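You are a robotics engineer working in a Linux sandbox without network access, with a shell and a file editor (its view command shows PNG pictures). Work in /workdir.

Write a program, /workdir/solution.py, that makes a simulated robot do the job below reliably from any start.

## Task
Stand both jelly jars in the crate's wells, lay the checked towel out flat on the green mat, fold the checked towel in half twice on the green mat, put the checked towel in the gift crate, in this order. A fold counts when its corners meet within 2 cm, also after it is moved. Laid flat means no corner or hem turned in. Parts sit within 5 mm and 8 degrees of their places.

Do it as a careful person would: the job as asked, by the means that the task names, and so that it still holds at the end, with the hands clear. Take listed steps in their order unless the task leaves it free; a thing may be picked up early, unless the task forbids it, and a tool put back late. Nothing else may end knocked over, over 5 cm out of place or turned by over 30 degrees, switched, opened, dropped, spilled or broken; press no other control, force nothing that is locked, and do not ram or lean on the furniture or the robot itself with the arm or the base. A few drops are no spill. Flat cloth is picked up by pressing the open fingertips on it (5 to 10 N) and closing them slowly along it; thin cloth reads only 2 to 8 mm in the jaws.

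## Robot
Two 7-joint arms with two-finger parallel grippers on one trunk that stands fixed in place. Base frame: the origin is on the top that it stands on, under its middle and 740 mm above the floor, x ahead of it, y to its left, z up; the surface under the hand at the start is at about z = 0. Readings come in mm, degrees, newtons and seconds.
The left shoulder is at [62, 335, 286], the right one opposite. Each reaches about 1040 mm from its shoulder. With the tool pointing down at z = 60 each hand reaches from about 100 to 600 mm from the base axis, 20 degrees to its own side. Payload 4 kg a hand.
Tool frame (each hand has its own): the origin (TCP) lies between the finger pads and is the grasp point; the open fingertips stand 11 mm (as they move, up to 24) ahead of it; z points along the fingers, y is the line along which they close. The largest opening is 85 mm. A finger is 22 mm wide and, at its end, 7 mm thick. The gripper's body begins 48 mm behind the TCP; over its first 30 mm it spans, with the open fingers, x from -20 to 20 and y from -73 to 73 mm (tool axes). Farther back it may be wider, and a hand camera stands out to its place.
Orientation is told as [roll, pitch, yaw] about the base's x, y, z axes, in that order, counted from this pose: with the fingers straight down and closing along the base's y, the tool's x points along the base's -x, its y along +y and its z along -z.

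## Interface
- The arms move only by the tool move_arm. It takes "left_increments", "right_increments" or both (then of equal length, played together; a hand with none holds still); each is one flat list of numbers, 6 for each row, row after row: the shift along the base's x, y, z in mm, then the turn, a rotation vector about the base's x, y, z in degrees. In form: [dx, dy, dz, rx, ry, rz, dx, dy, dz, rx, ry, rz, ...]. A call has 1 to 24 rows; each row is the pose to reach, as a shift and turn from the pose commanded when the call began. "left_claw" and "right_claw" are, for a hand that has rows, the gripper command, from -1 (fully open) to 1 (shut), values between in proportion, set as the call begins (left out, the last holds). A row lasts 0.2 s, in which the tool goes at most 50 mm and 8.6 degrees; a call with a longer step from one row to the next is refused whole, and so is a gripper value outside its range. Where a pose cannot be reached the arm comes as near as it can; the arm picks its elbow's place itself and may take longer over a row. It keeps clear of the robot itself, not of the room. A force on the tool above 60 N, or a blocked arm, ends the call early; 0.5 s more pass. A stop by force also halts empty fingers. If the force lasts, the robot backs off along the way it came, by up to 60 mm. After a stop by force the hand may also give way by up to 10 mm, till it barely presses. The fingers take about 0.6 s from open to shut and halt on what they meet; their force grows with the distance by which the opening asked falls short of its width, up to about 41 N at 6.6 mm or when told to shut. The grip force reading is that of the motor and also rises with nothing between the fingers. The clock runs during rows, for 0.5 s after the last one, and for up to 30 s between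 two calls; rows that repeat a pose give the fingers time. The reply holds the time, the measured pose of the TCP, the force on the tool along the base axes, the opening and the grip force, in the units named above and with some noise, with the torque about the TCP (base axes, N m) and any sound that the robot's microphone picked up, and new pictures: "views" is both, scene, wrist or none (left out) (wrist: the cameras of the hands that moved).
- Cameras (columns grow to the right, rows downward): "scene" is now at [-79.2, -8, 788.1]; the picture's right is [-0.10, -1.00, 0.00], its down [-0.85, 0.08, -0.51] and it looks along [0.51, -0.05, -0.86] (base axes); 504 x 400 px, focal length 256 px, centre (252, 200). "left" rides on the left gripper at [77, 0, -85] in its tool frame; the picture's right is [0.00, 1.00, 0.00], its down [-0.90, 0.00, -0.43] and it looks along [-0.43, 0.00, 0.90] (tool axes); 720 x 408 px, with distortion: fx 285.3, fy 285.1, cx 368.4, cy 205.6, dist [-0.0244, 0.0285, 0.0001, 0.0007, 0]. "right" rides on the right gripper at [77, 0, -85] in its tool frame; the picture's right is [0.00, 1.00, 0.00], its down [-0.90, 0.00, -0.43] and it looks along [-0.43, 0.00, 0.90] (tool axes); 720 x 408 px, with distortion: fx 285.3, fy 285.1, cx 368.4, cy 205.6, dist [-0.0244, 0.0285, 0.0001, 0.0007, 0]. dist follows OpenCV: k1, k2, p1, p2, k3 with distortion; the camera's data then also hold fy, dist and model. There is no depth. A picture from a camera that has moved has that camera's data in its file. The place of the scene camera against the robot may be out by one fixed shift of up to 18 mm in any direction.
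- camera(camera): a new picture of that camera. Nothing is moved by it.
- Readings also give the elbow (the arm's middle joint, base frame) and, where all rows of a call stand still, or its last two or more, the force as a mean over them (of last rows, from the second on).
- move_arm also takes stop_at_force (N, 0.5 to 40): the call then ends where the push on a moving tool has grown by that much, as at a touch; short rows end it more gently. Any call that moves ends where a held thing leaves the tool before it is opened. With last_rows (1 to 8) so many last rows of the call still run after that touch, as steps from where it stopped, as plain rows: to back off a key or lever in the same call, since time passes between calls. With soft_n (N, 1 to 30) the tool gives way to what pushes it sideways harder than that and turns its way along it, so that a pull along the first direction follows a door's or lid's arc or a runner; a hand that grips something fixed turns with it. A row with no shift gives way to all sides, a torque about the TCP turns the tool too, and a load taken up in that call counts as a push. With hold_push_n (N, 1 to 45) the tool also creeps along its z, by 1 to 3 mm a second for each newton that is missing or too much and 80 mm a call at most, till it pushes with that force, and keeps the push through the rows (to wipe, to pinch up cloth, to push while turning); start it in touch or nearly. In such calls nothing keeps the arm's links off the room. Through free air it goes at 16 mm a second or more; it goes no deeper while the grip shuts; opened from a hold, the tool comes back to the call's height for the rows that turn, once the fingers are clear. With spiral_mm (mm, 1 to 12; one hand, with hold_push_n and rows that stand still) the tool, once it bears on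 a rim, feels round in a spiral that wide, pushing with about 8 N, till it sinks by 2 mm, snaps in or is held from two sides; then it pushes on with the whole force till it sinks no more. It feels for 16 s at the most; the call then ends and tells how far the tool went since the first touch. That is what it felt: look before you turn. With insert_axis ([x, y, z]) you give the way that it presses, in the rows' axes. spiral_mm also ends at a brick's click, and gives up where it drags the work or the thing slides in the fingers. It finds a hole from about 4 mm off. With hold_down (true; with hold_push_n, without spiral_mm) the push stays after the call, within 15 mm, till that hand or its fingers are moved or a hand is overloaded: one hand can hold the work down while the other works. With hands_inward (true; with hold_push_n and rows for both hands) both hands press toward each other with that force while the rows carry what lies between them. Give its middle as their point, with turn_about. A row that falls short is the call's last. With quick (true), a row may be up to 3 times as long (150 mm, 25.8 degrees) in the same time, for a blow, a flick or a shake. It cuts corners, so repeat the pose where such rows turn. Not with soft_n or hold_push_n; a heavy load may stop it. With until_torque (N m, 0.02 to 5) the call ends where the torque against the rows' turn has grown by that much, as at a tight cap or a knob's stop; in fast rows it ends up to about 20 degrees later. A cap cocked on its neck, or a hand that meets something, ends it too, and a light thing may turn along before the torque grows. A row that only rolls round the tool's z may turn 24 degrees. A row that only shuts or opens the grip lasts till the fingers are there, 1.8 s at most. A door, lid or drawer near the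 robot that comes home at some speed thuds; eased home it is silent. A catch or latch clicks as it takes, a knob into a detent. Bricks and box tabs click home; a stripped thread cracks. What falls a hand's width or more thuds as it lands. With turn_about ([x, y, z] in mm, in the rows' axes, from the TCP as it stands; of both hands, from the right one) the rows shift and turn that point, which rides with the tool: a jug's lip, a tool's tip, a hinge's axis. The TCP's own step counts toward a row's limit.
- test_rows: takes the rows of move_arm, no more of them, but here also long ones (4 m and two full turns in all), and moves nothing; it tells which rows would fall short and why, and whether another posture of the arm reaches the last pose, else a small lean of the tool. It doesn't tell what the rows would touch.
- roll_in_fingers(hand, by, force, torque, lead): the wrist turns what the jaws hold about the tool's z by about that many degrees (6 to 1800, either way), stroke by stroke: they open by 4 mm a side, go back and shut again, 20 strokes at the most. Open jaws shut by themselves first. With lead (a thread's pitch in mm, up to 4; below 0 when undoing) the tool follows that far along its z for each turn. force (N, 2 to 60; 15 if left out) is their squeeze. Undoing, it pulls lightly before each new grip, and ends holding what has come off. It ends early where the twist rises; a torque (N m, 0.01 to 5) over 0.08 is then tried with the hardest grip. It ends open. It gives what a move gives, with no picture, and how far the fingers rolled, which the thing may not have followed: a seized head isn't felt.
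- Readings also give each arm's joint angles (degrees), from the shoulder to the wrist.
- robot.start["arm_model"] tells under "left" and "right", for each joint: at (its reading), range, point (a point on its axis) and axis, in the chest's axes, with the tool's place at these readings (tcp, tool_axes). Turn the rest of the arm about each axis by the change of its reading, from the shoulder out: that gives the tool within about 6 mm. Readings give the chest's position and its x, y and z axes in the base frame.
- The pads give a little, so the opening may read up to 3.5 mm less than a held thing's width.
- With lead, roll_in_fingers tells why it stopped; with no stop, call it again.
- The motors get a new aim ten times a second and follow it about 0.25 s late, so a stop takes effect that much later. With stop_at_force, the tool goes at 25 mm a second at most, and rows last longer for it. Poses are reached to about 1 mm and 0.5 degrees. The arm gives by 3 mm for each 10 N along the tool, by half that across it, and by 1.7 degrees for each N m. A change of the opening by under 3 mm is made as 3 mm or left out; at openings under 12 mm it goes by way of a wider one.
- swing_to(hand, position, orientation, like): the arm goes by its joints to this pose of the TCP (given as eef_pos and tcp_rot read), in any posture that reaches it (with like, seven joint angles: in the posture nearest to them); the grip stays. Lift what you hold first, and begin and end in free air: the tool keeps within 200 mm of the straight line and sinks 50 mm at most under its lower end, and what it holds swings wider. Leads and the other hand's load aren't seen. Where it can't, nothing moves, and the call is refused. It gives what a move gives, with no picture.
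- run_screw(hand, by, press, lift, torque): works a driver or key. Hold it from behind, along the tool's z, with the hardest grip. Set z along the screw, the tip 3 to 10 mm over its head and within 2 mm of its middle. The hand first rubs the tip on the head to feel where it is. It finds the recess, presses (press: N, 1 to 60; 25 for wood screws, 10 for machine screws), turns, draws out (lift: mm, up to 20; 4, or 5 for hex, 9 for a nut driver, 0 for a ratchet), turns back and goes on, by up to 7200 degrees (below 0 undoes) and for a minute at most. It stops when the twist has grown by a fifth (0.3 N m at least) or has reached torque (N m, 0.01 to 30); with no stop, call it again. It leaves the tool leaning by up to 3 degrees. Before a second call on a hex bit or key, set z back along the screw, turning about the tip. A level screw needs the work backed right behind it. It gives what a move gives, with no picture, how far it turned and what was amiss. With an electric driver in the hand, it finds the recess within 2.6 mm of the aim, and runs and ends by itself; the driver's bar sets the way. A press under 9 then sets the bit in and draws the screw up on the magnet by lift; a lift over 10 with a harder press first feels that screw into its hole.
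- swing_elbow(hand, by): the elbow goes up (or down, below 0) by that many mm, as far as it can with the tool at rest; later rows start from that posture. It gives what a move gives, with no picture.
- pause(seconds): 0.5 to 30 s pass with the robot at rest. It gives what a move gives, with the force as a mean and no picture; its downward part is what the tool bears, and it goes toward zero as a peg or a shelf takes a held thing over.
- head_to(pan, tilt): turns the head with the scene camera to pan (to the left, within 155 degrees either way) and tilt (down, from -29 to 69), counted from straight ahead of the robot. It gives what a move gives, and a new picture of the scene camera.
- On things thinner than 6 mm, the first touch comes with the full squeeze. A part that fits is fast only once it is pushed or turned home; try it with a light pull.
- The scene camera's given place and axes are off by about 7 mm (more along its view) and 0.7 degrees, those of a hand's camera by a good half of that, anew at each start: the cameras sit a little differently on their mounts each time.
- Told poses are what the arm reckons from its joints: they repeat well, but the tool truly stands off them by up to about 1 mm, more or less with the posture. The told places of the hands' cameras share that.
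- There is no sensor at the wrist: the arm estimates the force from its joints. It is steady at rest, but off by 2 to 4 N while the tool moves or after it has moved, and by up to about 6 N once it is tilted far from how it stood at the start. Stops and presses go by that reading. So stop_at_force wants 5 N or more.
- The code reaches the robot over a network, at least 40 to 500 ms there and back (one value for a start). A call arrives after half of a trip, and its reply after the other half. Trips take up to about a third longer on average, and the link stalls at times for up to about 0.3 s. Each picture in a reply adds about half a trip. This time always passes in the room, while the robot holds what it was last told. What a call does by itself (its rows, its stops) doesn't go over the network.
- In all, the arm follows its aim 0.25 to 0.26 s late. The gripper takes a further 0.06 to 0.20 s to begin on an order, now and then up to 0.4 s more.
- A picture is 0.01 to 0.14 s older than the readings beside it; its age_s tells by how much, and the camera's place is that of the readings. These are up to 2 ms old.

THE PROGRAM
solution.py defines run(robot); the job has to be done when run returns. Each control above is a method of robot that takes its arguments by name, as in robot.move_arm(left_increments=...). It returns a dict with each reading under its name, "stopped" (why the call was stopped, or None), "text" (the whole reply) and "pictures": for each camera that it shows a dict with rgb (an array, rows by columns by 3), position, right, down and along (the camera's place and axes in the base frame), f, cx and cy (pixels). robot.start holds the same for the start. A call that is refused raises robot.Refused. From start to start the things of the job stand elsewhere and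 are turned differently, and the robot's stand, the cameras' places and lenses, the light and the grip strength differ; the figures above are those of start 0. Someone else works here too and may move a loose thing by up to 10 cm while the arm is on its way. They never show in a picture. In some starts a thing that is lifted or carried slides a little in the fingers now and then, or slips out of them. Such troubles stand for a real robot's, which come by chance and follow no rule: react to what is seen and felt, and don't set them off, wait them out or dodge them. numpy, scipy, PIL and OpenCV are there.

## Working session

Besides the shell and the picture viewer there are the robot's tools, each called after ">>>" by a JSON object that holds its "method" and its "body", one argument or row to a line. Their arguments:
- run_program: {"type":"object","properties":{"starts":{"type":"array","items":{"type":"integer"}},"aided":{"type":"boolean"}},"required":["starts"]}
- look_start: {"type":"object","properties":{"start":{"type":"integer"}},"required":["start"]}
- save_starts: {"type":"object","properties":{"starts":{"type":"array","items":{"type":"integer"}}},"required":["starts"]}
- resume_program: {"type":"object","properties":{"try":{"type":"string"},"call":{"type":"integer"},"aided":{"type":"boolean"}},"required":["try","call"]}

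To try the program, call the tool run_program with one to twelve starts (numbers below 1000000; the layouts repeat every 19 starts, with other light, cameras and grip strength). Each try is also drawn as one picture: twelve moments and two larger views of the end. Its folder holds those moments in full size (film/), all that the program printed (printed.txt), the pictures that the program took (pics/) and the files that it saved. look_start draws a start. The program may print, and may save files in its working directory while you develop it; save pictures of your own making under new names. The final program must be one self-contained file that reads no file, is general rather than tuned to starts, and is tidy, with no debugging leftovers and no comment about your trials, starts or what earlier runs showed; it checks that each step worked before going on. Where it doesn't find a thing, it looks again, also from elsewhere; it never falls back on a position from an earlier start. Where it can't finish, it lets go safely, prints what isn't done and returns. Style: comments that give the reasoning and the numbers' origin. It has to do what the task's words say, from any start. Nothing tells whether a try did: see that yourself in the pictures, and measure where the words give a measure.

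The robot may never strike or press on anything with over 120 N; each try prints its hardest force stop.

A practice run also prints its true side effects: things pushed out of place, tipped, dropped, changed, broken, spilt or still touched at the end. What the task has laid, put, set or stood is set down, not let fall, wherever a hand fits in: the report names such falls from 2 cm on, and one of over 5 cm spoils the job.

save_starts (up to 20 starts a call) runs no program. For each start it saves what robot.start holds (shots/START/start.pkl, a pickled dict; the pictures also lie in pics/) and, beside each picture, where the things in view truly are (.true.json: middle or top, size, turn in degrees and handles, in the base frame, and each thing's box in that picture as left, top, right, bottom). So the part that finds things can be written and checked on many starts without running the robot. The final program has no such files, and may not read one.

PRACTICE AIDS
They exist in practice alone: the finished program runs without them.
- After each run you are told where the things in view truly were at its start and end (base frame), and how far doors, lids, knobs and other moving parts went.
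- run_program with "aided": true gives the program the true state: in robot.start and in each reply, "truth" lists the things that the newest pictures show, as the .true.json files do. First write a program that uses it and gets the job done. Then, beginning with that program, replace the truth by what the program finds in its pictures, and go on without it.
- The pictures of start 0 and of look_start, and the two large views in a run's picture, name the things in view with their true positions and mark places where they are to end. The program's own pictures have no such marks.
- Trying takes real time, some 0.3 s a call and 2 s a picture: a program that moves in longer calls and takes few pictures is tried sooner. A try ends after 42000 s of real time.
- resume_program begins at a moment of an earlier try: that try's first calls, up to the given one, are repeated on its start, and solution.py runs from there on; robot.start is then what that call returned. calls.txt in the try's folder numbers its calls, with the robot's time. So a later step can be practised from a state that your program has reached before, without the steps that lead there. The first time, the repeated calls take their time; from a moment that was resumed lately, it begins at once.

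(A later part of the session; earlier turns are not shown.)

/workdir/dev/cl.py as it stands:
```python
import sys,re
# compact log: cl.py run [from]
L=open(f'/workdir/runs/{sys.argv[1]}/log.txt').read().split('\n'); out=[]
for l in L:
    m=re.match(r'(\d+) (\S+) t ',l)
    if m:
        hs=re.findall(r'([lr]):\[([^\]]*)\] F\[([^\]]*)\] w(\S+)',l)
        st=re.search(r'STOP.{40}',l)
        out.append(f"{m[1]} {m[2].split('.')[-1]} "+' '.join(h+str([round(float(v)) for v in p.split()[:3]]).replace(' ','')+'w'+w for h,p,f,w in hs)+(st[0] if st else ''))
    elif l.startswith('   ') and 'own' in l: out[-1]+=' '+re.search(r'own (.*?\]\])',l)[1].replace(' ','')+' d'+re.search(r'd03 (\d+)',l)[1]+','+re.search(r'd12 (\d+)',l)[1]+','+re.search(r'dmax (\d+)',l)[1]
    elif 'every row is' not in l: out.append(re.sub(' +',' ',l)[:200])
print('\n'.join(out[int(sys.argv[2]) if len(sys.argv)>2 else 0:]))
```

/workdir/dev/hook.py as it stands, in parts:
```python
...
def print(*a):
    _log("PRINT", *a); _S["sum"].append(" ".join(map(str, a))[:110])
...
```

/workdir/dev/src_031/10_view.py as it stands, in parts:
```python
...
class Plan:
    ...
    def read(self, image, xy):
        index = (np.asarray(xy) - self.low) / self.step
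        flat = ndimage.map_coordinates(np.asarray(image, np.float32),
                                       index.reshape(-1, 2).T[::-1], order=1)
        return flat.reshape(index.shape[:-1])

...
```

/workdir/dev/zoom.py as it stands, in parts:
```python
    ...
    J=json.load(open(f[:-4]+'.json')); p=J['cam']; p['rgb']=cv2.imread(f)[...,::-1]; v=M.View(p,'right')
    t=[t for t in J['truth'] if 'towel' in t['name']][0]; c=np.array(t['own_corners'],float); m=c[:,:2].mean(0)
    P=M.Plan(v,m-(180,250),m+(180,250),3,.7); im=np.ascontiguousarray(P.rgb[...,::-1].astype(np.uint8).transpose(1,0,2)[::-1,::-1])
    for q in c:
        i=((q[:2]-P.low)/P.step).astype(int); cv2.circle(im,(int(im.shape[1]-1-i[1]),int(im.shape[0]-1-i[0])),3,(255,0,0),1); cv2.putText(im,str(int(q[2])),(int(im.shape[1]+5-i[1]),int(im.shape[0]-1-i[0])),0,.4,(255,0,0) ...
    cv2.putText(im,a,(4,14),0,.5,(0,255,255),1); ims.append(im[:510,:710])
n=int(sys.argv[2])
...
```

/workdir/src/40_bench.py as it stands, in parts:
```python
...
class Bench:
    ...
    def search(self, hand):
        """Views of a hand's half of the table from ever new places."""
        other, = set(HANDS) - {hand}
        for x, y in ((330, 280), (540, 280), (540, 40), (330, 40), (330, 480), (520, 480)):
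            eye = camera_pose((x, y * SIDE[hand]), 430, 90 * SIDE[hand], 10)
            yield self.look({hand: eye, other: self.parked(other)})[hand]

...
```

```bash
cd /workdir; cat > dev/folds.py <<'E'
import sys,re,numpy as np
# corners in the order near-right, far-right, far-left, near-left of the flat towel; relative to the mat's crease point
for run in sys.argv[1:]:
    L=open(f'/workdir/runs/{run}/log.txt').read().split('\n'); mat=None; order=None; last=''; print(run)
    for i,l in enumerate(L):
        if l.startswith('NOTE survey'): mat=np.array(re.findall(r'\] \[(.*?)\]',l)[0].split()[:2],float)
        m=re.match(r'(\d+) (\S+) t ',l)
        if m: last=m[1]+' '+m[2].split('.')[-1][:12]+' w'+'/'.join(re.findall(r' w(\S+)',l)); name=m[2]
        o=re.search(r'own (.*?\]\])',l)
        if not o: continue
        c=np.array(eval(o[1]),float)
        if l.startswith('TOWEL') and float(l.split()[3])>.9:
            d=c[:,:2]-c[:,:2].mean(0); order=np.argsort(np.arctan2(d[:,1],d[:,0])); flat=(c[order]-[*mat,0]).astype(int).tolist(); continue
        if order is None or not(re.search('fold|stow|straddle|release',name) or (l.startswith('TOWEL') and flat is None)): continue
        if flat: print('  flat',str(flat).replace(' ','')); flat=None
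        c=c[order]-[*mat,0]; D=np.linalg.norm(c[:,None]-c,axis=-1)
        print(f"  {'look' if l.startswith('TOWEL') else last:30s}",str(c.astype(int).tolist()).replace(' ',''),f'r{D[0,1]:.0f} l{D[2,3]:.0f} max{D.max():.0f}')
E
python3 dev/folds.py 037_start{3,4,7,10,11,18}
```

```text
037_start3
  flat [[-119,-205,8],[170,-212,7],[174,214,7],[-119,214,3]]
  72 fold_lengthw w2.5/2.8       [[-97,-209,8],[145,-215,3],[152,215,7],[-94,223,3]] r243 l247 max499
  73 fold_lengthw w2.5/2.8       [[198,-256,18],[211,-259,18],[214,166,16],[208,174,17]] r13 l10 max433
  74 fold_lengthw w2.5/2.8       [[167,-257,3],[168,-258,7],[170,169,9],[166,177,6]] r4 l9 max435
  76 release w36.3               [[167,-257,3],[168,-258,7],[169,169,9],[165,177,6]] r4 l9 max435
  78 fold_across w2.8            [[211,66,21],[204,82,25],[169,169,9],[165,177,6]] r18 l9 max121
  79 fold_across w3.1            [[172,172,10],[157,188,4],[168,173,6],[165,177,3]] r23 l6 max23
  81 release w36.0               [[170,174,11],[155,189,4],[168,173,6],[165,177,3]] r22 l6 max22
  look                           [[170,174,11],[155,189,4],[168,173,6],[165,177,3]] r22 l6 max22
  89 straddle w52.7/53.6         [[170,174,11],[154,189,4],[168,173,6],[165,177,3]] r23 l6 max23
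  93 straddle w11.5/10.8         [[167,177,12],[154,191,3],[169,175,7],[166,178,3]] r21 l6 max22
  94 straddle w9.3/9.9           [[153,184,12],[142,196,3],[160,179,10],[159,181,6]] r19 l5 max26
  95 stow w9.3/9.6               [[134,194,10],[126,211,3],[138,188,8],[138,191,3]] r20 l6 max26
  96 stow w8.7/3.1               [[88,254,12],[98,274,7],[88,248,8],[90,250,3]] r23 l6 max28
  97 stow w8.7/3.1               [[98,313,30],[112,317,9],[101,309,25],[102,308,23]] r26 l2 max26
  98 stow w9.3/3.1               [[91,347,16],[106,359,6],[94,341,13],[95,340,7]] r22 l6 max23
  100 release w36.0/36.0         [[89,343,15],[106,354,7],[93,337,13],[94,336,7]] r22 l6 max22
  101 look w85.2/85.2            [[89,343,15],[106,354,7],[93,337,13],[94,336,7]] r22 l6 max22
037_start4
  flat [[-113,-205,10],[178,-209,4],[174,220,5],[-118,218,3]]
  105 fold_lengthw w2.9/2.3      [[-91,-211,10],[154,-210,4],[154,220,5],[-95,225,3]] r246 l250 max502
  106 fold_lengthw w2.9/2.3      [[188,-254,18],[195,-255,20],[205,173,14],[197,180,14]] r7 l11 max435
  107 fold_lengthw w2.9/2.3      [[168,-257,3],[169,-254,5],[172,173,6],[169,181,3]] r4 l9 max438
  109 release w36.0              [[168,-257,3],[169,-254,6],[171,173,6],[169,181,3]] r4 l9 max438
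  111 fold_across w2.3           [[191,70,17],[182,88,24],[171,173,6],[169,181,3]] r21 l9 max114
  112 fold_across w2.3           [[182,149,11],[157,138,6],[171,174,6],[169,181,3]] r28 l8 max45
  114 release w36.4              [[182,148,11],[157,138,7],[171,174,6],[169,181,3]] r27 l8 max45
  look                           [[182,148,11],[157,138,7],[171,174,6],[169,181,3]] r27 l8 max45
  122 straddle w52.4/52.7        [[183,146,11],[158,138,6],[171,174,6],[169,181,3]] r27 l8 max44
  126 straddle w12.8/3.6         [[187,144,11],[163,137,6],[177,173,6],[173,180,3]] r25 l9 max44
  127 straddle w12.1/2.3         [[184,141,13],[162,134,7],[182,162,6],[179,169,3]] r24 l8 max39
  128 stow w12.4/2.3             [[144,139,11],[120,144,6],[149,158,7],[149,164,3]] r25 l7 max35
  129 stow w12.4/2.3             [[50,217,10],[47,242,6],[65,220,6],[70,224,3]] r25 l7 max29
  130 stow w12.4/2.3             [[49,264,47],[62,288,47],[64,279,16],[66,282,13]] r27 l5 max42
  131 stow w12.4/2.3             [[50,317,15],[67,340,12],[65,314,9],[64,316,6]] r29 l4 max29
  133 release w36.4/36.4         [[54,321,14],[71,346,12],[70,320,9],[69,321,6]] r30 l3 max30
  134 look w85.1/85.1            [[54,321,14],[71,346,12],[70,320,9],[69,321,6]] r30 l3 max30
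037_start7
  flat [[-114,-206,4],[180,-212,3],[175,218,6],[-116,214,3]]
  69 fold_lengthw w2.4/2.4       [[-91,-212,4],[157,-212,3],[152,219,7],[-93,220,3]] r249 l246 max500
  70 fold_lengthw w2.4/2.4       [[200,-254,16],[206,-258,16],[211,173,19],[202,171,18]] r7 l9 max431
  71 fold_lengthw w2.4/2.4       [[162,-257,3],[170,-258,5],[170,173,10],[167,175,6]] r8 l5 max433
  73 release w36.5               [[162,-257,3],[170,-258,5],[168,173,10],[165,175,6]] r8 l5 max433
  75 fold_across w2.4            [[201,69,19],[183,94,25],[168,173,10],[165,175,6]] r31 l5 max113
  76 fold_across w2.9            [[176,147,3],[164,179,5],[168,174,5],[165,175,3]] r34 l4 max34
  78 release w35.5               [[176,153,3],[162,180,7],[167,175,6],[165,175,4]] r31 l3 max31
  look                           [[176,153,3],[162,180,7],[167,175,6],[165,175,4]] r31 l3 max31
  86 straddle w53.3/52.1         [[176,153,3],[162,180,7],[167,175,7],[165,175,4]] r31 l4 max31
  90 straddle w7.2/5.3           [[178,166,3],[162,181,7],[168,176,6],[165,176,4]] r22 l4 max22
  91 straddle w4.3/2.9           [[164,174,4],[149,190,7],[156,185,6],[162,179,3]] r22 l9 max22
  92 stow w4.3/2.9               [[139,178,5],[132,199,7],[135,195,7],[141,185,3]] r22 l12 max22
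  93 stow w4.1/2.9               [[75,238,5],[92,253,11],[91,251,9],[86,242,3]] r23 l12 max23
  94 stow w4.1/2.9               [[79,286,46],[100,301,50],[101,302,49],[94,287,44]] r26 l17 max27
  95 stow w4.3/2.9               [[78,332,7],[101,347,10],[102,349,9],[96,335,6]] r28 l16 max29
  97 release w36.0/35.5          [[75,332,8],[98,346,10],[100,348,10],[93,334,6]] r27 l16 max30
  98 look w85.2/85.2             [[75,332,8],[98,346,10],[100,348,10],[93,334,6]] r27 l16 max30
037_start10
  flat [[-116,-205,12],[175,-214,3],[177,219,3],[-118,213,9]]
  69 fold_lengthw w2.8/2.4       [[-95,-209,12],[151,-215,3],[156,218,3],[-95,221,6]] r247 l252 max502
  70 fold_lengthw w2.8/2.4       [[196,-251,16],[207,-257,14],[202,172,14],[189,174,17]] r13 l13 max432
  71 fold_lengthw w2.8/2.4       [[164,-257,3],[172,-257,10],[173,176,5],[170,175,3]] r11 l4 max434
  73 release w35.6               [[164,-257,3],[172,-257,10],[170,176,5],[167,175,3]] r11 l4 max434
  75 fold_across w2.4            [[195,63,17],[186,87,22],[170,176,5],[167,175,3]] r26 l4 max116
  76 fold_across w2.4            [[179,161,12],[167,179,6],[166,180,5],[166,176,3]] r22 l4 max24
  78 release w36.4               [[176,164,12],[164,182,6],[163,182,5],[163,179,3]] r22 l4 max23
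  look                           [[176,164,12],[164,182,6],[163,182,5],[163,179,3]] r22 l4 max23
  86 straddle w52.4/52.0         [[176,164,12],[163,182,6],[163,182,5],[163,179,3]] r23 l4 max23
  90 straddle w4.4/5.6           [[174,168,14],[165,183,6],[166,183,5],[162,181,3]] r19 l5 max21
  91 straddle w4.0/2.0           [[166,179,15],[163,192,6],[164,191,5],[163,186,3]] r16 l5 max16
  92 stow w4.0/2.0               [[139,181,15],[140,195,5],[140,195,4],[143,188,3]] r17 l8 max18
  93 stow w4.0/2.0               [[75,239,13],[88,249,5],[88,249,4],[85,239,3]] r18 l10 max19
  94 stow w4.0/2.0               [[84,278,52],[102,286,43],[103,286,42],[96,278,30]] r22 l16 max25
  95 stow w4.0/2.0               [[83,333,17],[101,339,8],[102,341,7],[97,330,6]] r21 l12 max23
  97 release w36.0/36.0          [[83,332,17],[101,338,8],[102,340,7],[96,329,6]] r21 l13 max23
  98 look w85.2/85.2             [[83,332,17],[101,338,8],[102,340,7],[96,329,6]] r21 l13 max23
037_start11
  flat [[-111,-207,3],[178,-201,3],[175,226,3],[-110,212,12]]
  103 fold_lengthw w2.3/2.3      [[-83,-211,3],[158,-191,3],[121,236,3],[-89,220,14]] r243 l212 max493
  104 fold_lengthw w2.3/2.3      [[202,-259,18],[224,-238,24],[198,183,72],[202,170,20]] r31 l54 max446
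  105 fold_lengthw w2.9/2.3      [[164,-259,10],[169,-241,6],[121,184,6],[157,171,3]] r19 l38 max446
  107 release w35.9              [[164,-259,10],[169,-241,6],[122,183,6],[157,171,3]] r19 l37 max445
  109 fold_across w2.3           [[229,73,32],[200,84,30],[122,183,6],[157,171,3]] r31 l37 max156
  110 fold_across w2.9           [[176,168,3],[145,129,7],[114,189,4],[158,173,3]] r50 l47 max68
  112 release w35.6              [[174,169,3],[145,129,7],[114,189,4],[158,173,3]] r50 l47 max68
  look                           [[174,169,3],[145,129,7],[114,189,4],[158,173,3]] r50 l47 max68
037_start18
  flat [[-122,-208,7],[171,-214,3],[175,214,6],[-115,221,3]]
  90 fold_lengthw w3.0/2.2       [[-100,-211,7],[146,-217,3],[154,214,6],[-94,223,3]] r247 l249 max503
  91 fold_lengthw w3.0/2.2       [[204,-257,16],[213,-259,21],[208,171,20],[203,177,14]] r10 l10 max437
  92 fold_lengthw w3.0/2.2       [[170,-258,3],[170,-257,6],[168,173,9],[170,178,4]] r3 l7 max437
  94 release w35.5               [[170,-258,3],[170,-257,6],[166,173,9],[169,178,4]] r3 l8 max437
  96 fold_across w2.2            [[209,75,24],[171,93,28],[166,173,9],[169,178,4]] r42 l8 max112
  97 fold_across w2.2            [[172,173,12],[153,187,3],[165,178,6],[169,178,4]] r25 l4 max25
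  99 release w36.3               [[170,176,12],[150,189,3],[165,178,6],[169,178,5]] r25 l4 max25
  look                           [[170,176,12],[150,189,3],[165,178,6],[169,178,5]] r25 l4 max25
  107 straddle w53.3/54.0        [[170,176,12],[150,189,3],[165,178,6],[169,178,5]] r25 l4 max25
  111 straddle w4.8/12.6         [[172,183,12],[153,197,3],[170,187,6],[172,187,4]] r25 l3 max25
  112 straddle w4.1/11.5         [[169,185,12],[156,198,3],[173,187,7],[175,188,4]] r20 l4 max21
  113 stow w4.1/11.1             [[149,184,12],[142,200,3],[156,181,10],[159,181,5]] r20 l6 max26
  114 stow w4.1/2.2              [[84,239,11],[97,251,4],[87,230,10],[88,227,6]] r19 l5 max26
  115 stow w4.1/2.2              [[88,280,50],[102,289,43],[87,275,22],[88,279,13]] r18 l10 max37
  116 stow w4.1/2.2              [[84,330,15],[100,338,6],[87,319,13],[87,317,9]] r20 l4 max25
  118 release w35.9/36.3         [[79,334,15],[94,342,6],[80,323,14],[81,321,9]] r19 l5 max25
  119 look w85.1/85.1            [[79,334,15],[94,342,6],[80,323,14],[81,321,9]] r19 l5 max25
```

```bash
cd /workdir; ls runs/037_start3 | grep png | tail -42 | tr '\n' ' '; sed -i 's/m-(180,250),m+(180,250),3,.7/m-(105,135),m+(105,135),8,.5/; s/m=c\[:,:2\].mean(0)/m=np.array(t["centre"][:2],float)/; s/im\[:510,:710\]/im[:410,:530]/' dev/zoom.py; python3 dev/zoom.py view/a.png 3 037_start3:83 037_start4:116 037_start7:80 037_start10:80 037_start11:114 037_start18:101
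```

```text
p057_look_left.png p057_look_right.png p061_slide_home_left.png p061_slide_home_right.png p064_look_left.png p064_look_right.png p072_fold_lengthwise_left.png p072_fold_lengthwise_right.png p073_fold_lengthwise_left.png p073_fold_lengthwise_right.png p074_fold_lengthwise_left.png p074_fold_lengthwise_right.png p076_release_left.png p078_fold_across_right.png p079_fold_across_right.png p081_release_right.png p083_look_left.png p083_look_right.png p089_straddle_left.png p089_straddle_right.png p093_straddle_left.png p093_straddle_right.png p094_straddle_left.png p094_straddle_right.png p095_stow_left.png p095_stow_right.png p096_stow_left.png p096_stow_right.png p097_stow_left.png p097_stow_right.png p098_stow_left.png p098_stow_right.png p100_release_left.png p100_release_right.png p101_look_left.png p101_look_right.png t01_006.png t02_027.png t03_043.png t04_058.png t05_065.png t06_084.png 
```

View /workdir/view/a.png

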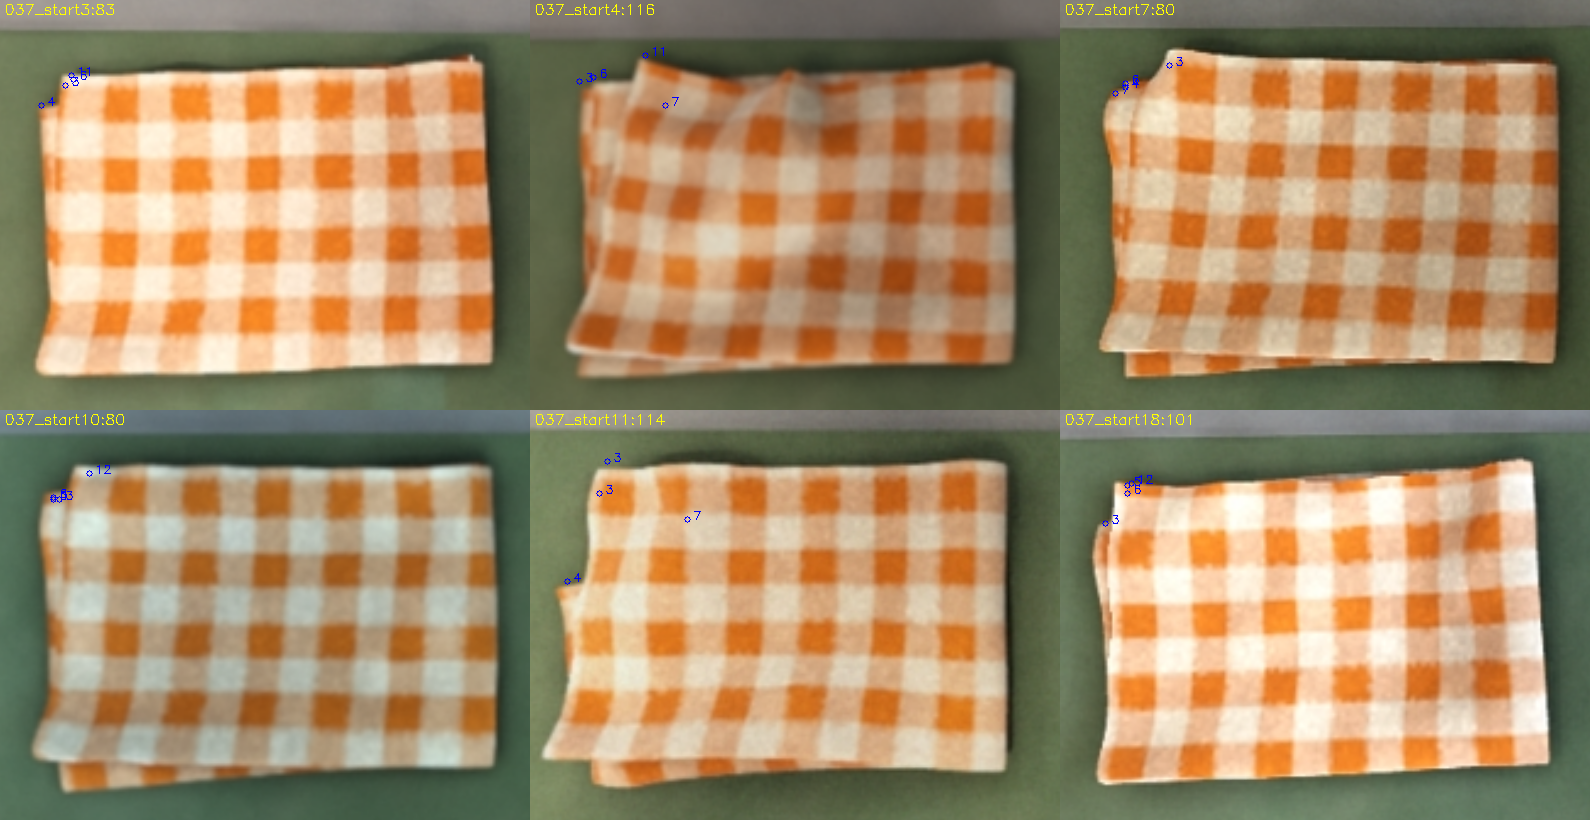

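```bash
cd /workdir; cat dev/z1.py; grep "NOTE survey" runs/037_start7/log.txt; python3 dev/cl.py 037_start7 | sed -n '/^58 /,/^73 /p' | cut -c1-170; sed -n 60,66p runs/037_start7/calls.txt | cut -c1-100; grep -h "pinch.try_move\|lay_out t" runs/036_start9/log.txt | sed -n 4,6p | sed 's/  */ /g; s/q\[[^]]*\]//g' | cut -c1-260;  grep -h "pinch.try_move\|lay_out t" runs/036_start0/log.txt | tail -8 | head -4| sed 's/  */ /g; s/q\[[^]]*\]//g' | cut -c1-260
```

```text
class HemGrip(CreaseGrip):
    def __init__(self, towel):
        _, right, left, _ = towel.quad()
        along = unit(right - left)
        self.inward = -left_of(along)
        self.opening = V["depth"] + V["outside"]
        points = {"left": towel.inside_edge(left + V["end"] * along, self.inward, V["depth"]),
                  "right": towel.inside_edge(right - V["end"] * along, self.inward, V["depth"])}
        self.held = level_pair(points, 0, {"left": bearing(along) + 360, "right": bearing(along)})

def stow(self, towel):
    arms, bench = self.arms, self.bench
    grip = HemGrip(towel)
    poses, tail = grip.held, TOWEL_SHORT / 2 - V["depth"]
    turn = wrapped(bench.crate[2] + 90 - bearing(grip.inward))
    def at(y, z): return carried(poses, placed(bench.crate, BAY_MIDDLE + (0, y)), turn, z)
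    start = middle_of(poses)
    up = [carried(poses, start + 0.12 * tail * grip.inward, 0, 0.6 * tail + 10), carried(poses, start + 0.6 * tail * grip.inward, 0, tail + 25),
          carried(poses, start + tail * grip.inward, 0, tail + 65)]
    for y0 in (120, 100, 85, 70):
        a, b = middle_of(up[-1]), middle_of(at(y0, 0))
        over = [carried(poses, a + (b - a) * (p, p), min(1, 1.4 * p) * turn, tail + 65) for p in (0.2, 0.4, 0.6, 0.8, 1)]
        end = V["depth"] - TOWEL_SHORT / 4 - 8
        inside = [at(y0, tail + 25), at(y0 - 45, tail - 10), at(5, 50), at(end + 15, 28), at(end, 22)]
        if y0 == 120: note("rows", np.c_[tuple(arms.rows(joined(arms.over(grip.poses(0)), *up, *over, *inside), 120, 60).values())][15:20])
        try: self.check_reach(grip.poses(0), *up, *over, *inside); break
        except Setback: pass
    else: return
    self.straddle(grip)
    self.follow(up, 20)
    self.follow(over, 25)
    self.follow(inside[:2], 18)
    self.follow(inside[2:], 18)
    self.release(HANDS, -left_of(heading(bench.crate[2])))
    bench.look({"left": camera_pose(bench.crate[:2] + (60, 20), 340, 180, 15), "right": bench.parked("right")})
Folder.stow = stow

def _run(robot):
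    arms = Arms(robot); bench = Bench(arms); cloth = Cloth(bench); bench.survey()
    folder = Folder(cloth); folder.stow(folder.look())
def setup(k):
    global DEV_VIEWS, DEV_SCENE
    DEV_VIEWS, DEV_SCENE = "wrist", "both"
    resumed([285, -219.8, .1], [306, 185, .1], [2.3, 2.8, 5.6, .3, .2, .4], [-.3, -.5, 4.7, -.1, -.5, .5])
    V.update(depth=42, end=22)
NOTE survey [np.float64(201.0), np.float64(119.0)] [ 284.7 -270.    -0. ] [303.  135.9  -0. ] {'left': array([-0.8,  0.9, -3.3,  0.2, -0.4, -0. ]), 'right': array([-0.9, -0.2,  5. , -0.3, -0.1, -0.2])}
58 slide_home l[192,-83,4]w19.9 r[189,-442,8]w19.9 [[169,-56,3],[461,-52,7],[465,-482,3],[169,-477,4]] d421,430,519
59 slide_home l[189,-82,57]w19.7 r[189,-442,61]w19.9
61 look l[420,150,259]w85.2 r[457,-262,313]w85.2
62 swing 
TOWEL 62 area 0.98 open 1.0 top 16.0 own [[168, -56, 3], [460, -52, 6], [465, -482, 3], [170, -476, 4]] d03 420 d12 430 d01 292 d23 295 dmax 519
NOTE quad [[171.0, -477.0], [468.0, -487.0], [462.0, -46.0], [169.0, -50.0]] sides [297.3 440.7 292.9 427. ] lacking [1.2 6.5 5.5 4.2] area 0.98
64 fold_lengthwise l[330,-37,158]w51.1 r[332,-454,158]w51.1
65 fold_lengthwise l[314,-72,61]w51.1 r[317,-458,60]w51.1
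66 fold_lengthwise l[314,-71,8]w51.1 r[318,-458,8]w51.1
67 fold_lengthwise l[314,-72,0]w51.6 r[317,-458,2]w51.1
68 fold_lengthwise l[315,-73,4]w3.6 r[318,-458,5]w2.4
69 fold_lengthwise l[314,-72,24]w2.4 r[317,-458,25]w2.4 [[191,-50,3],[437,-51,7],[442,-482,3],[193,-482,4]] d432,431,500
70 fold_lengthwise l[490,-117,146]w2.4 r[490,-503,145]w2.4 [[487,-99,18],[496,-97,19],[491,-528,16],[485,-524,16]] d425,431,431
71 fold_lengthwise l[328,-117,14]w2.4 r[328,-502,15]w2.4 [[452,-95,6],[455,-97,10],[455,-528,5],[447,-527,3]] d432,431,433
72 release l[321,-117,14]w36.5
73 release l[321,-117,140]w36.5 [[450,-95,6],[453,-97,10],[455,-528,5],[447,-527,3]] d432,431,433
60 162.2 s test_rows
61 165.6 s move_arm
62 169.8 s swing_to
63 170.0 s test_rows
64 176.6 s move_arm
65 178.5 s move_arm
66 179.5 s move_arm
15 spread.lay_out t 51.5 l:[657.5 -56.2 9.6 106. -1.7 4.9] F[0.2, -1.3, 4.7] w2.0  r:[ 656.5 -241.5 8.2 -166. 0.1 -0.3] F[-0.8, 1.1, 1.0] w4.4 
28 pinch.try_move t 87.0 l:[ 539.2 -265. 22.6 102.2 -3.7 13.1] F[-0.6, -1.6, 0.8] w2.9  r:[ 630.3 -227.9 21.4 -149.5 -0. 0.2] F[-0.3, 0.0, -1.7] w3.5 
29 spread.lay_out t 92.7 l:[ 646. -176.7 411.6 15.3 -26.8 25.4] F[-4.1, 0.5, 0.4] w2.9  r:[ 688.2 -264.5 411.4 -235.9 -16.1 -1.6] F[-0.9, -0.5, -0.1] w3.3 
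145 spread.lay_out t 396.1 l:[ 690.6 -161.8 439.4 171.1 -33.5 24.6] F[-1.9, 2.8, -0.2] w2.7  r:[ 688. -263. 441.7 -61.1 -19.2 -0. ] F[-0.9, -0.6, 0.9] w3.5 
146 spread.lay_out t 397.8 {'stop_at_force': 7} STOP stopped in row 5 (left hand): the force on the tool changed l:[ 689. -151.9 440.2 170.7 -33.5 25.3] F[-1.1, -1.9, -1.8] w2.7  r:[ 687.3 -273.2 442.8 -60.8 -19.8 -0.7] F[1.7, 0.4, 1.2] w3.5 
147 spread.lay_out t 403.3 l:[312.1 -4.9 31.8 171.2 -0.3 -0.2] F[-0.1, 4.7, 0.6] w2.7  r:[ 310.1 -123.7 31.3 -61.1 0.3 -0.1] F[1.7, -2.5, 1.4] w3.1 
148 spread.lay_out t 404.4 l:[286.6 -5.4 7.4 171.2 -0.2 -0.3] F[-1.4, 4.4, -0.3] w2.7  r:[ 285.7 -124.1 6.3 -61.2 0.3 -0.1] F[0.4, -2.6, 4.4] w3.1 
```

```bash
cd /workdir && ls && wc -l src/* && cat src/00_head.py src/30_arms.py
```

```text
__pycache__
dev
pics
runs
shots
solution.py
src
start0
view
   51 src/00_head.py
  248 src/10_view.py
    2 src/15_kinds.py
  225 src/20_towel.py
  190 src/30_arms.py
  125 src/40_bench.py
  132 src/50_jars.py
  342 src/60_cloth.py
  155 src/65_fold.py
   27 src/70_run.py
 1497 total
"""Stand two jars in the crate's wells, spread the towel on the mat, fold it twice
and lay it in the crate. Lengths are in mm, angles in degrees, all in the base frame."""

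import itertools

import cv2
import numpy as np
from scipy import ndimage
from scipy.optimize import least_squares
from scipy.spatial.transform import Rotation


class Box:
    """A kind of rectangular thing: its size, and the mix in which it stands out
    from the grey table by at least twice `contrast`."""

    def __init__(self, size, height, mix, contrast):
        self.size, self.height, self.mix, self.contrast = np.array(size), height, mix, contrast


WORK_AREA = ((0, -750), (800, 600))
FINGER_SHADOWS = [np.array([
    (232, 242), (278, 242), (278, 305), (232, 400), (505, 400), (452, 305), (452, 242), (498, 242),
    (545, 305), (600, 322), (720, 385), (720, 408), (0, 408), (0, 385), (130, 322), (185, 305)])]
LABEL_RADIUS, LID_RADIUS = 21.0, 25.5

PERIOD = 36.0

HEM_PHASE = 13.7
TOWEL_LONG, TOWEL_SHORT = 436.0, 297.0

HANDS = ("left", "right")
SIDE = {"left": 1, "right": -1}
FINGERS_DOWN = np.diag([-1.0, 1, -1])
FINGER = 23.0
WRIST = 310.0
CAMERA = np.array([77.0, 0, -85])
CAMERA_TILT = 25.5
NEAREST, FARTHEST = 272.0, 700.0
OPEN = 85.0
TRAVEL = 140.0

JAR_RADIUS, JAR_HEIGHT, JAR_GRASP = 28.0, 82.0, 41.0
CRATE_FLOOR = 5.0
WELLS = np.array([(136.5, -67), (136.5, 67)])
BAY_MIDDLE, BAY_SIZE = np.array([-34.0, 0]), np.array([267.0, 196])


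class Setback(Exception):
    """A step did not come off; the message says what was seen or felt."""

# ---------------------------------------------------------------- moving the arms

def hand_pose(xy, z, yaw, lean=(0, 0)):
    """A pose is the place of the shut fingertips, the hand's yaw, and how far the
    wrist leans from upright towards x and y. The fingers close across the yaw's heading."""
    return np.array([xy[0], xy[1], z, yaw, lean[0], lean[1]], float)


def shifted(pose, by=(0, 0), z=None):
    return hand_pose(pose[:2] + by, pose[2] if z is None else z, pose[3], pose[4:])


def tool_frame(pose):
    lean = Rotation.from_rotvec([-pose[5], pose[4], 0], degrees=True)
    axes = (lean * Rotation.from_euler("z", pose[3], degrees=True)).as_matrix() @ FINGERS_DOWN
    return pose[:3] - FINGER * axes[:, 2], axes


def camera_pose(xy, z, yaw, pitch):
    """The pose that puts a hand's camera at a place; at CAMERA_TILT it looks straight down."""
    pose = hand_pose((0, 0), 0, yaw, pitch * heading(yaw))
    tcp, axes = tool_frame(pose)
    pose[:3] = np.r_[xy, z] - tcp - axes @ CAMERA
    return pose


def wrist_offset(hand, pose):
    """The way from the shoulder to the wrist, whose length the elbow limits."""
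    lean = np.radians(np.hypot(*pose[4:]))
    up = np.r_[np.sin(lean) * unit(pose[4:]), np.cos(lean)]
    return pose[:3] + (FINGER + WRIST) * up - (62, 335 * SIDE[hand], 286)


def in_reach(hand, pose, margin=6):
    span = np.linalg.norm(wrist_offset(hand, pose))
    return NEAREST + margin < span < FARTHEST - margin


def leaned_into_reach(hand, pose):
    pose = pose.copy()
    while not in_reach(hand, pose, 0) and np.hypot(*pose[4:]) < 55:
        offset = wrist_offset(hand, pose)
        step = unit(offset[:2]) * (0.5 if np.linalg.norm(offset) < 2 * NEAREST else -0.5)
        pose[4:] += step
        if step @ offset[:2] < 0 and np.linalg.norm(offset[:2]) < 50:
            break
    return pose


def level_pose(hand, xy, z, yaw):
    """The most upright pose in reach that keeps both fingertips level, or None.
    Leaning far towards the camera's side would lower the camera onto the table."""
    for lean in sorted(range(-24 - int(z / 2.5), 46), key=abs):
        pose = hand_pose(xy, z, yaw, lean * heading(yaw))
        if in_reach(hand, pose):
            return pose
    return None


def gap_between(poses):
    """The room between the two hands, each taken as the balls of HAND_HULL."""
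    left, right = (tcp + HAND_HULL[:, :3] @ axes.T for tcp, axes in map(tool_frame, poses.values()))
    return (dist(left[:, None], right) - HAND_HULL[:, 3:] - HAND_HULL[:, 3]).min()


def subdivided(ways, step, turn):
    """Waypoints (hands by points by 6) with points put in between, in step for all hands."""
    points = [ways[:, 0]]
    for a, b in zip(np.moveaxis(ways[:, :-1], 1, 0), np.moveaxis(ways[:, 1:], 1, 0)):
        angle = np.abs(b[:, 3] - a[:, 3]) + dist(a[:, 4:], b[:, 4:])
        count = int(max(dist(a[:, :3], b[:, :3]).max() / step, angle.max() / turn)) + 1
        points += list(np.linspace(a, b, count + 1)[1:])
    return np.stack(points, 1)


def increments(frames, origin):
    """Rows for the robot. Turns are counted on past half a circle, so that the
    way from row to row is the short one."""
    rows, last = [], np.zeros(3)
    for tcp, axes in frames:
        turn = Rotation.from_matrix(axes @ origin[1].T).as_rotvec(degrees=True)
        last = min(turn, turn - 360 * unit(turn), key=lambda option: dist(option, last))
        rows += [*(tcp - origin[0]), *last]
    return [float(value) for value in rows]


HAND_HULL = np.array([(0, 0, z, 48) for z in range(-90, -340, -40)]
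                     + [(0, y, -55, 25) for y in (-42, 0, 42)] + [(75, 0, -95, 30)], float)
ELBOW_OUT = {"left": [-10, 25, -45, 90, 18, 75, 55], "right": [-45, 25, -50, 90, 22, 75, 55]}


class Arms:
    """Moves the hands along paths: a dict that gives a list of poses for each hand."""

    def __init__(self, robot):
        self.robot, self.reading = robot, robot.start

    def frame(self, hand):
        turn = Rotation.from_euler("xyz", self.reading[hand + "_tcp_rot"], degrees=True)
        return np.array(self.reading[hand + "_eef_pos"], float), turn.as_matrix() @ FINGERS_DOWN

    def pose(self, hand):
        tcp, axes = self.frame(hand)
        tip, up = tcp + FINGER * axes[:, 2], -axes[:, 2]
        lean = unit(up[:2]) * np.degrees(np.arccos(min(up[2], 1)))
        upright = Rotation.from_rotvec([lean[1], -lean[0], 0], degrees=True).apply(-axes[:, 0])
        return hand_pose(tip, tip[2], wrapped(bearing(upright), 130 * SIDE[hand]), lean)

    def width(self, hand):
        return self.reading[hand + "_grip_width"]

    def rows(self, paths, step, turn):
        """The poses of each hand row by row, leaned where the arm needs it."""
        count = max(map(len, paths.values())) + 1
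        ways = [[self.pose(hand), *path] for hand, path in paths.items()]
        ways = subdivided(np.array([way + way[-1:] * (count - len(way)) for way in ways]), step, turn)
        for hand, way in zip(paths, ways):
            way[1:] = np.reshape([leaned_into_reach(hand, pose) for pose in way[1:]], (-1, 6))
        return dict(zip(paths, subdivided(ways, step, turn)[:, 1:]))

    def can_follow(self, paths):
        step = 120
        while max(map(len, (rows := self.rows(paths, step, step / 2)).values())) > 24:
            step *= 1.3
        try:
            reply = self.robot.test_rows(**{
                hand + "_increments": increments(map(tool_frame, way), self.frame(hand))
                for hand, way in rows.items()})
        except self.robot.Refused:
            return False
        return "fall short" not in reply["text"]

    def move(self, paths, openings=None, step=45, rest=0, views=None, **options):
        """Follow the paths, at most `step` mm a row, then stand for `rest` rows. The
        openings are set at the outset. Returns False where a guarded move is stopped."""
        rows = self.rows({hand: path or [self.pose(hand)] for hand, path in paths.items()}, step, 8.2)
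        frames = {hand: [tool_frame(pose) for pose in [*way, *way[-1:].repeat(rest, 0)]]
                  for hand, way in rows.items()}
        origins = {hand: self.frame(hand) for hand in paths}
        for hand, opening in (openings or {}).items():
            options[hand + "_claw"] = 1 - 2 * opening / OPEN
        count = max(map(len, frames.values()))
        for first in range(0, count, 24):
            for hand, way in frames.items():
                options[hand + "_increments"] = increments(way[first:first + 24], origins[hand])
                origins[hand] = way[first:first + 24][-1]
            if views and first + 24 >= count:
                options["views"] = views
            self.reading = self.robot.move_arm(**options)
            if self.reading["stopped"] and not ("hold_push_n" in options and "left the tool" in self.reading["stopped"]):
                if "stop_at_force" in options:
                    return False
                raise Setback(self.reading["stopped"])
        if "hold_push_n" not in options:
            for hand, way in rows.items():
                # The first move after a press ends a few mm off in height.
                if (np.abs(self.pose(hand) - way[-1]) > (8, 8, 15, 6, 6, 6)).any():
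                    raise Setback(f"the {hand} hand fell short")
        return True

    def try_move(self, *args, **options):
        """For the way out of a setback, where a further stop is no reason to stay."""
        try:
            return self.move(*args, **options)
        except (Setback, self.robot.Refused):
            return False

    def swing(self, hand, pose):
        """Go to a pose with the elbow up and outward. Rows let it drift, in the end
        into the other arm's way or round behind the shoulder."""
        tcp, axes = tool_frame(pose)
        turn = Rotation.from_matrix(axes @ FINGERS_DOWN).as_euler("xyz", degrees=True)
        drift = np.subtract(self.reading[hand + "_joint angles"], ELBOW_OUT[hand])[:3]
        if dist(tcp, self.frame(hand)[0]) > 10 or np.abs(drift).max() > 30:
            try:
                self.reading = self.robot.swing_to(hand=hand, position=tcp.tolist(),
                                                   orientation=turn.tolist(), like=ELBOW_OUT[hand])
            except self.robot.Refused:
                self.try_move(self.over({hand: pose}))

    def over(self, poses):
        """Paths that rise clear of jars and cloth, cross over and come down to the poses."""
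        paths = {}
        for hand, pose in poses.items():
            start, end = (shifted(p, z=max(p[2], TRAVEL)) for p in (self.pose(hand), pose))
            # The turn is over before the hands come close to each other.
            paths[hand] = [start, np.r_[0.3 * start[:3] + 0.7 * end[:3], end[3:]], end, pose]
        return paths
```

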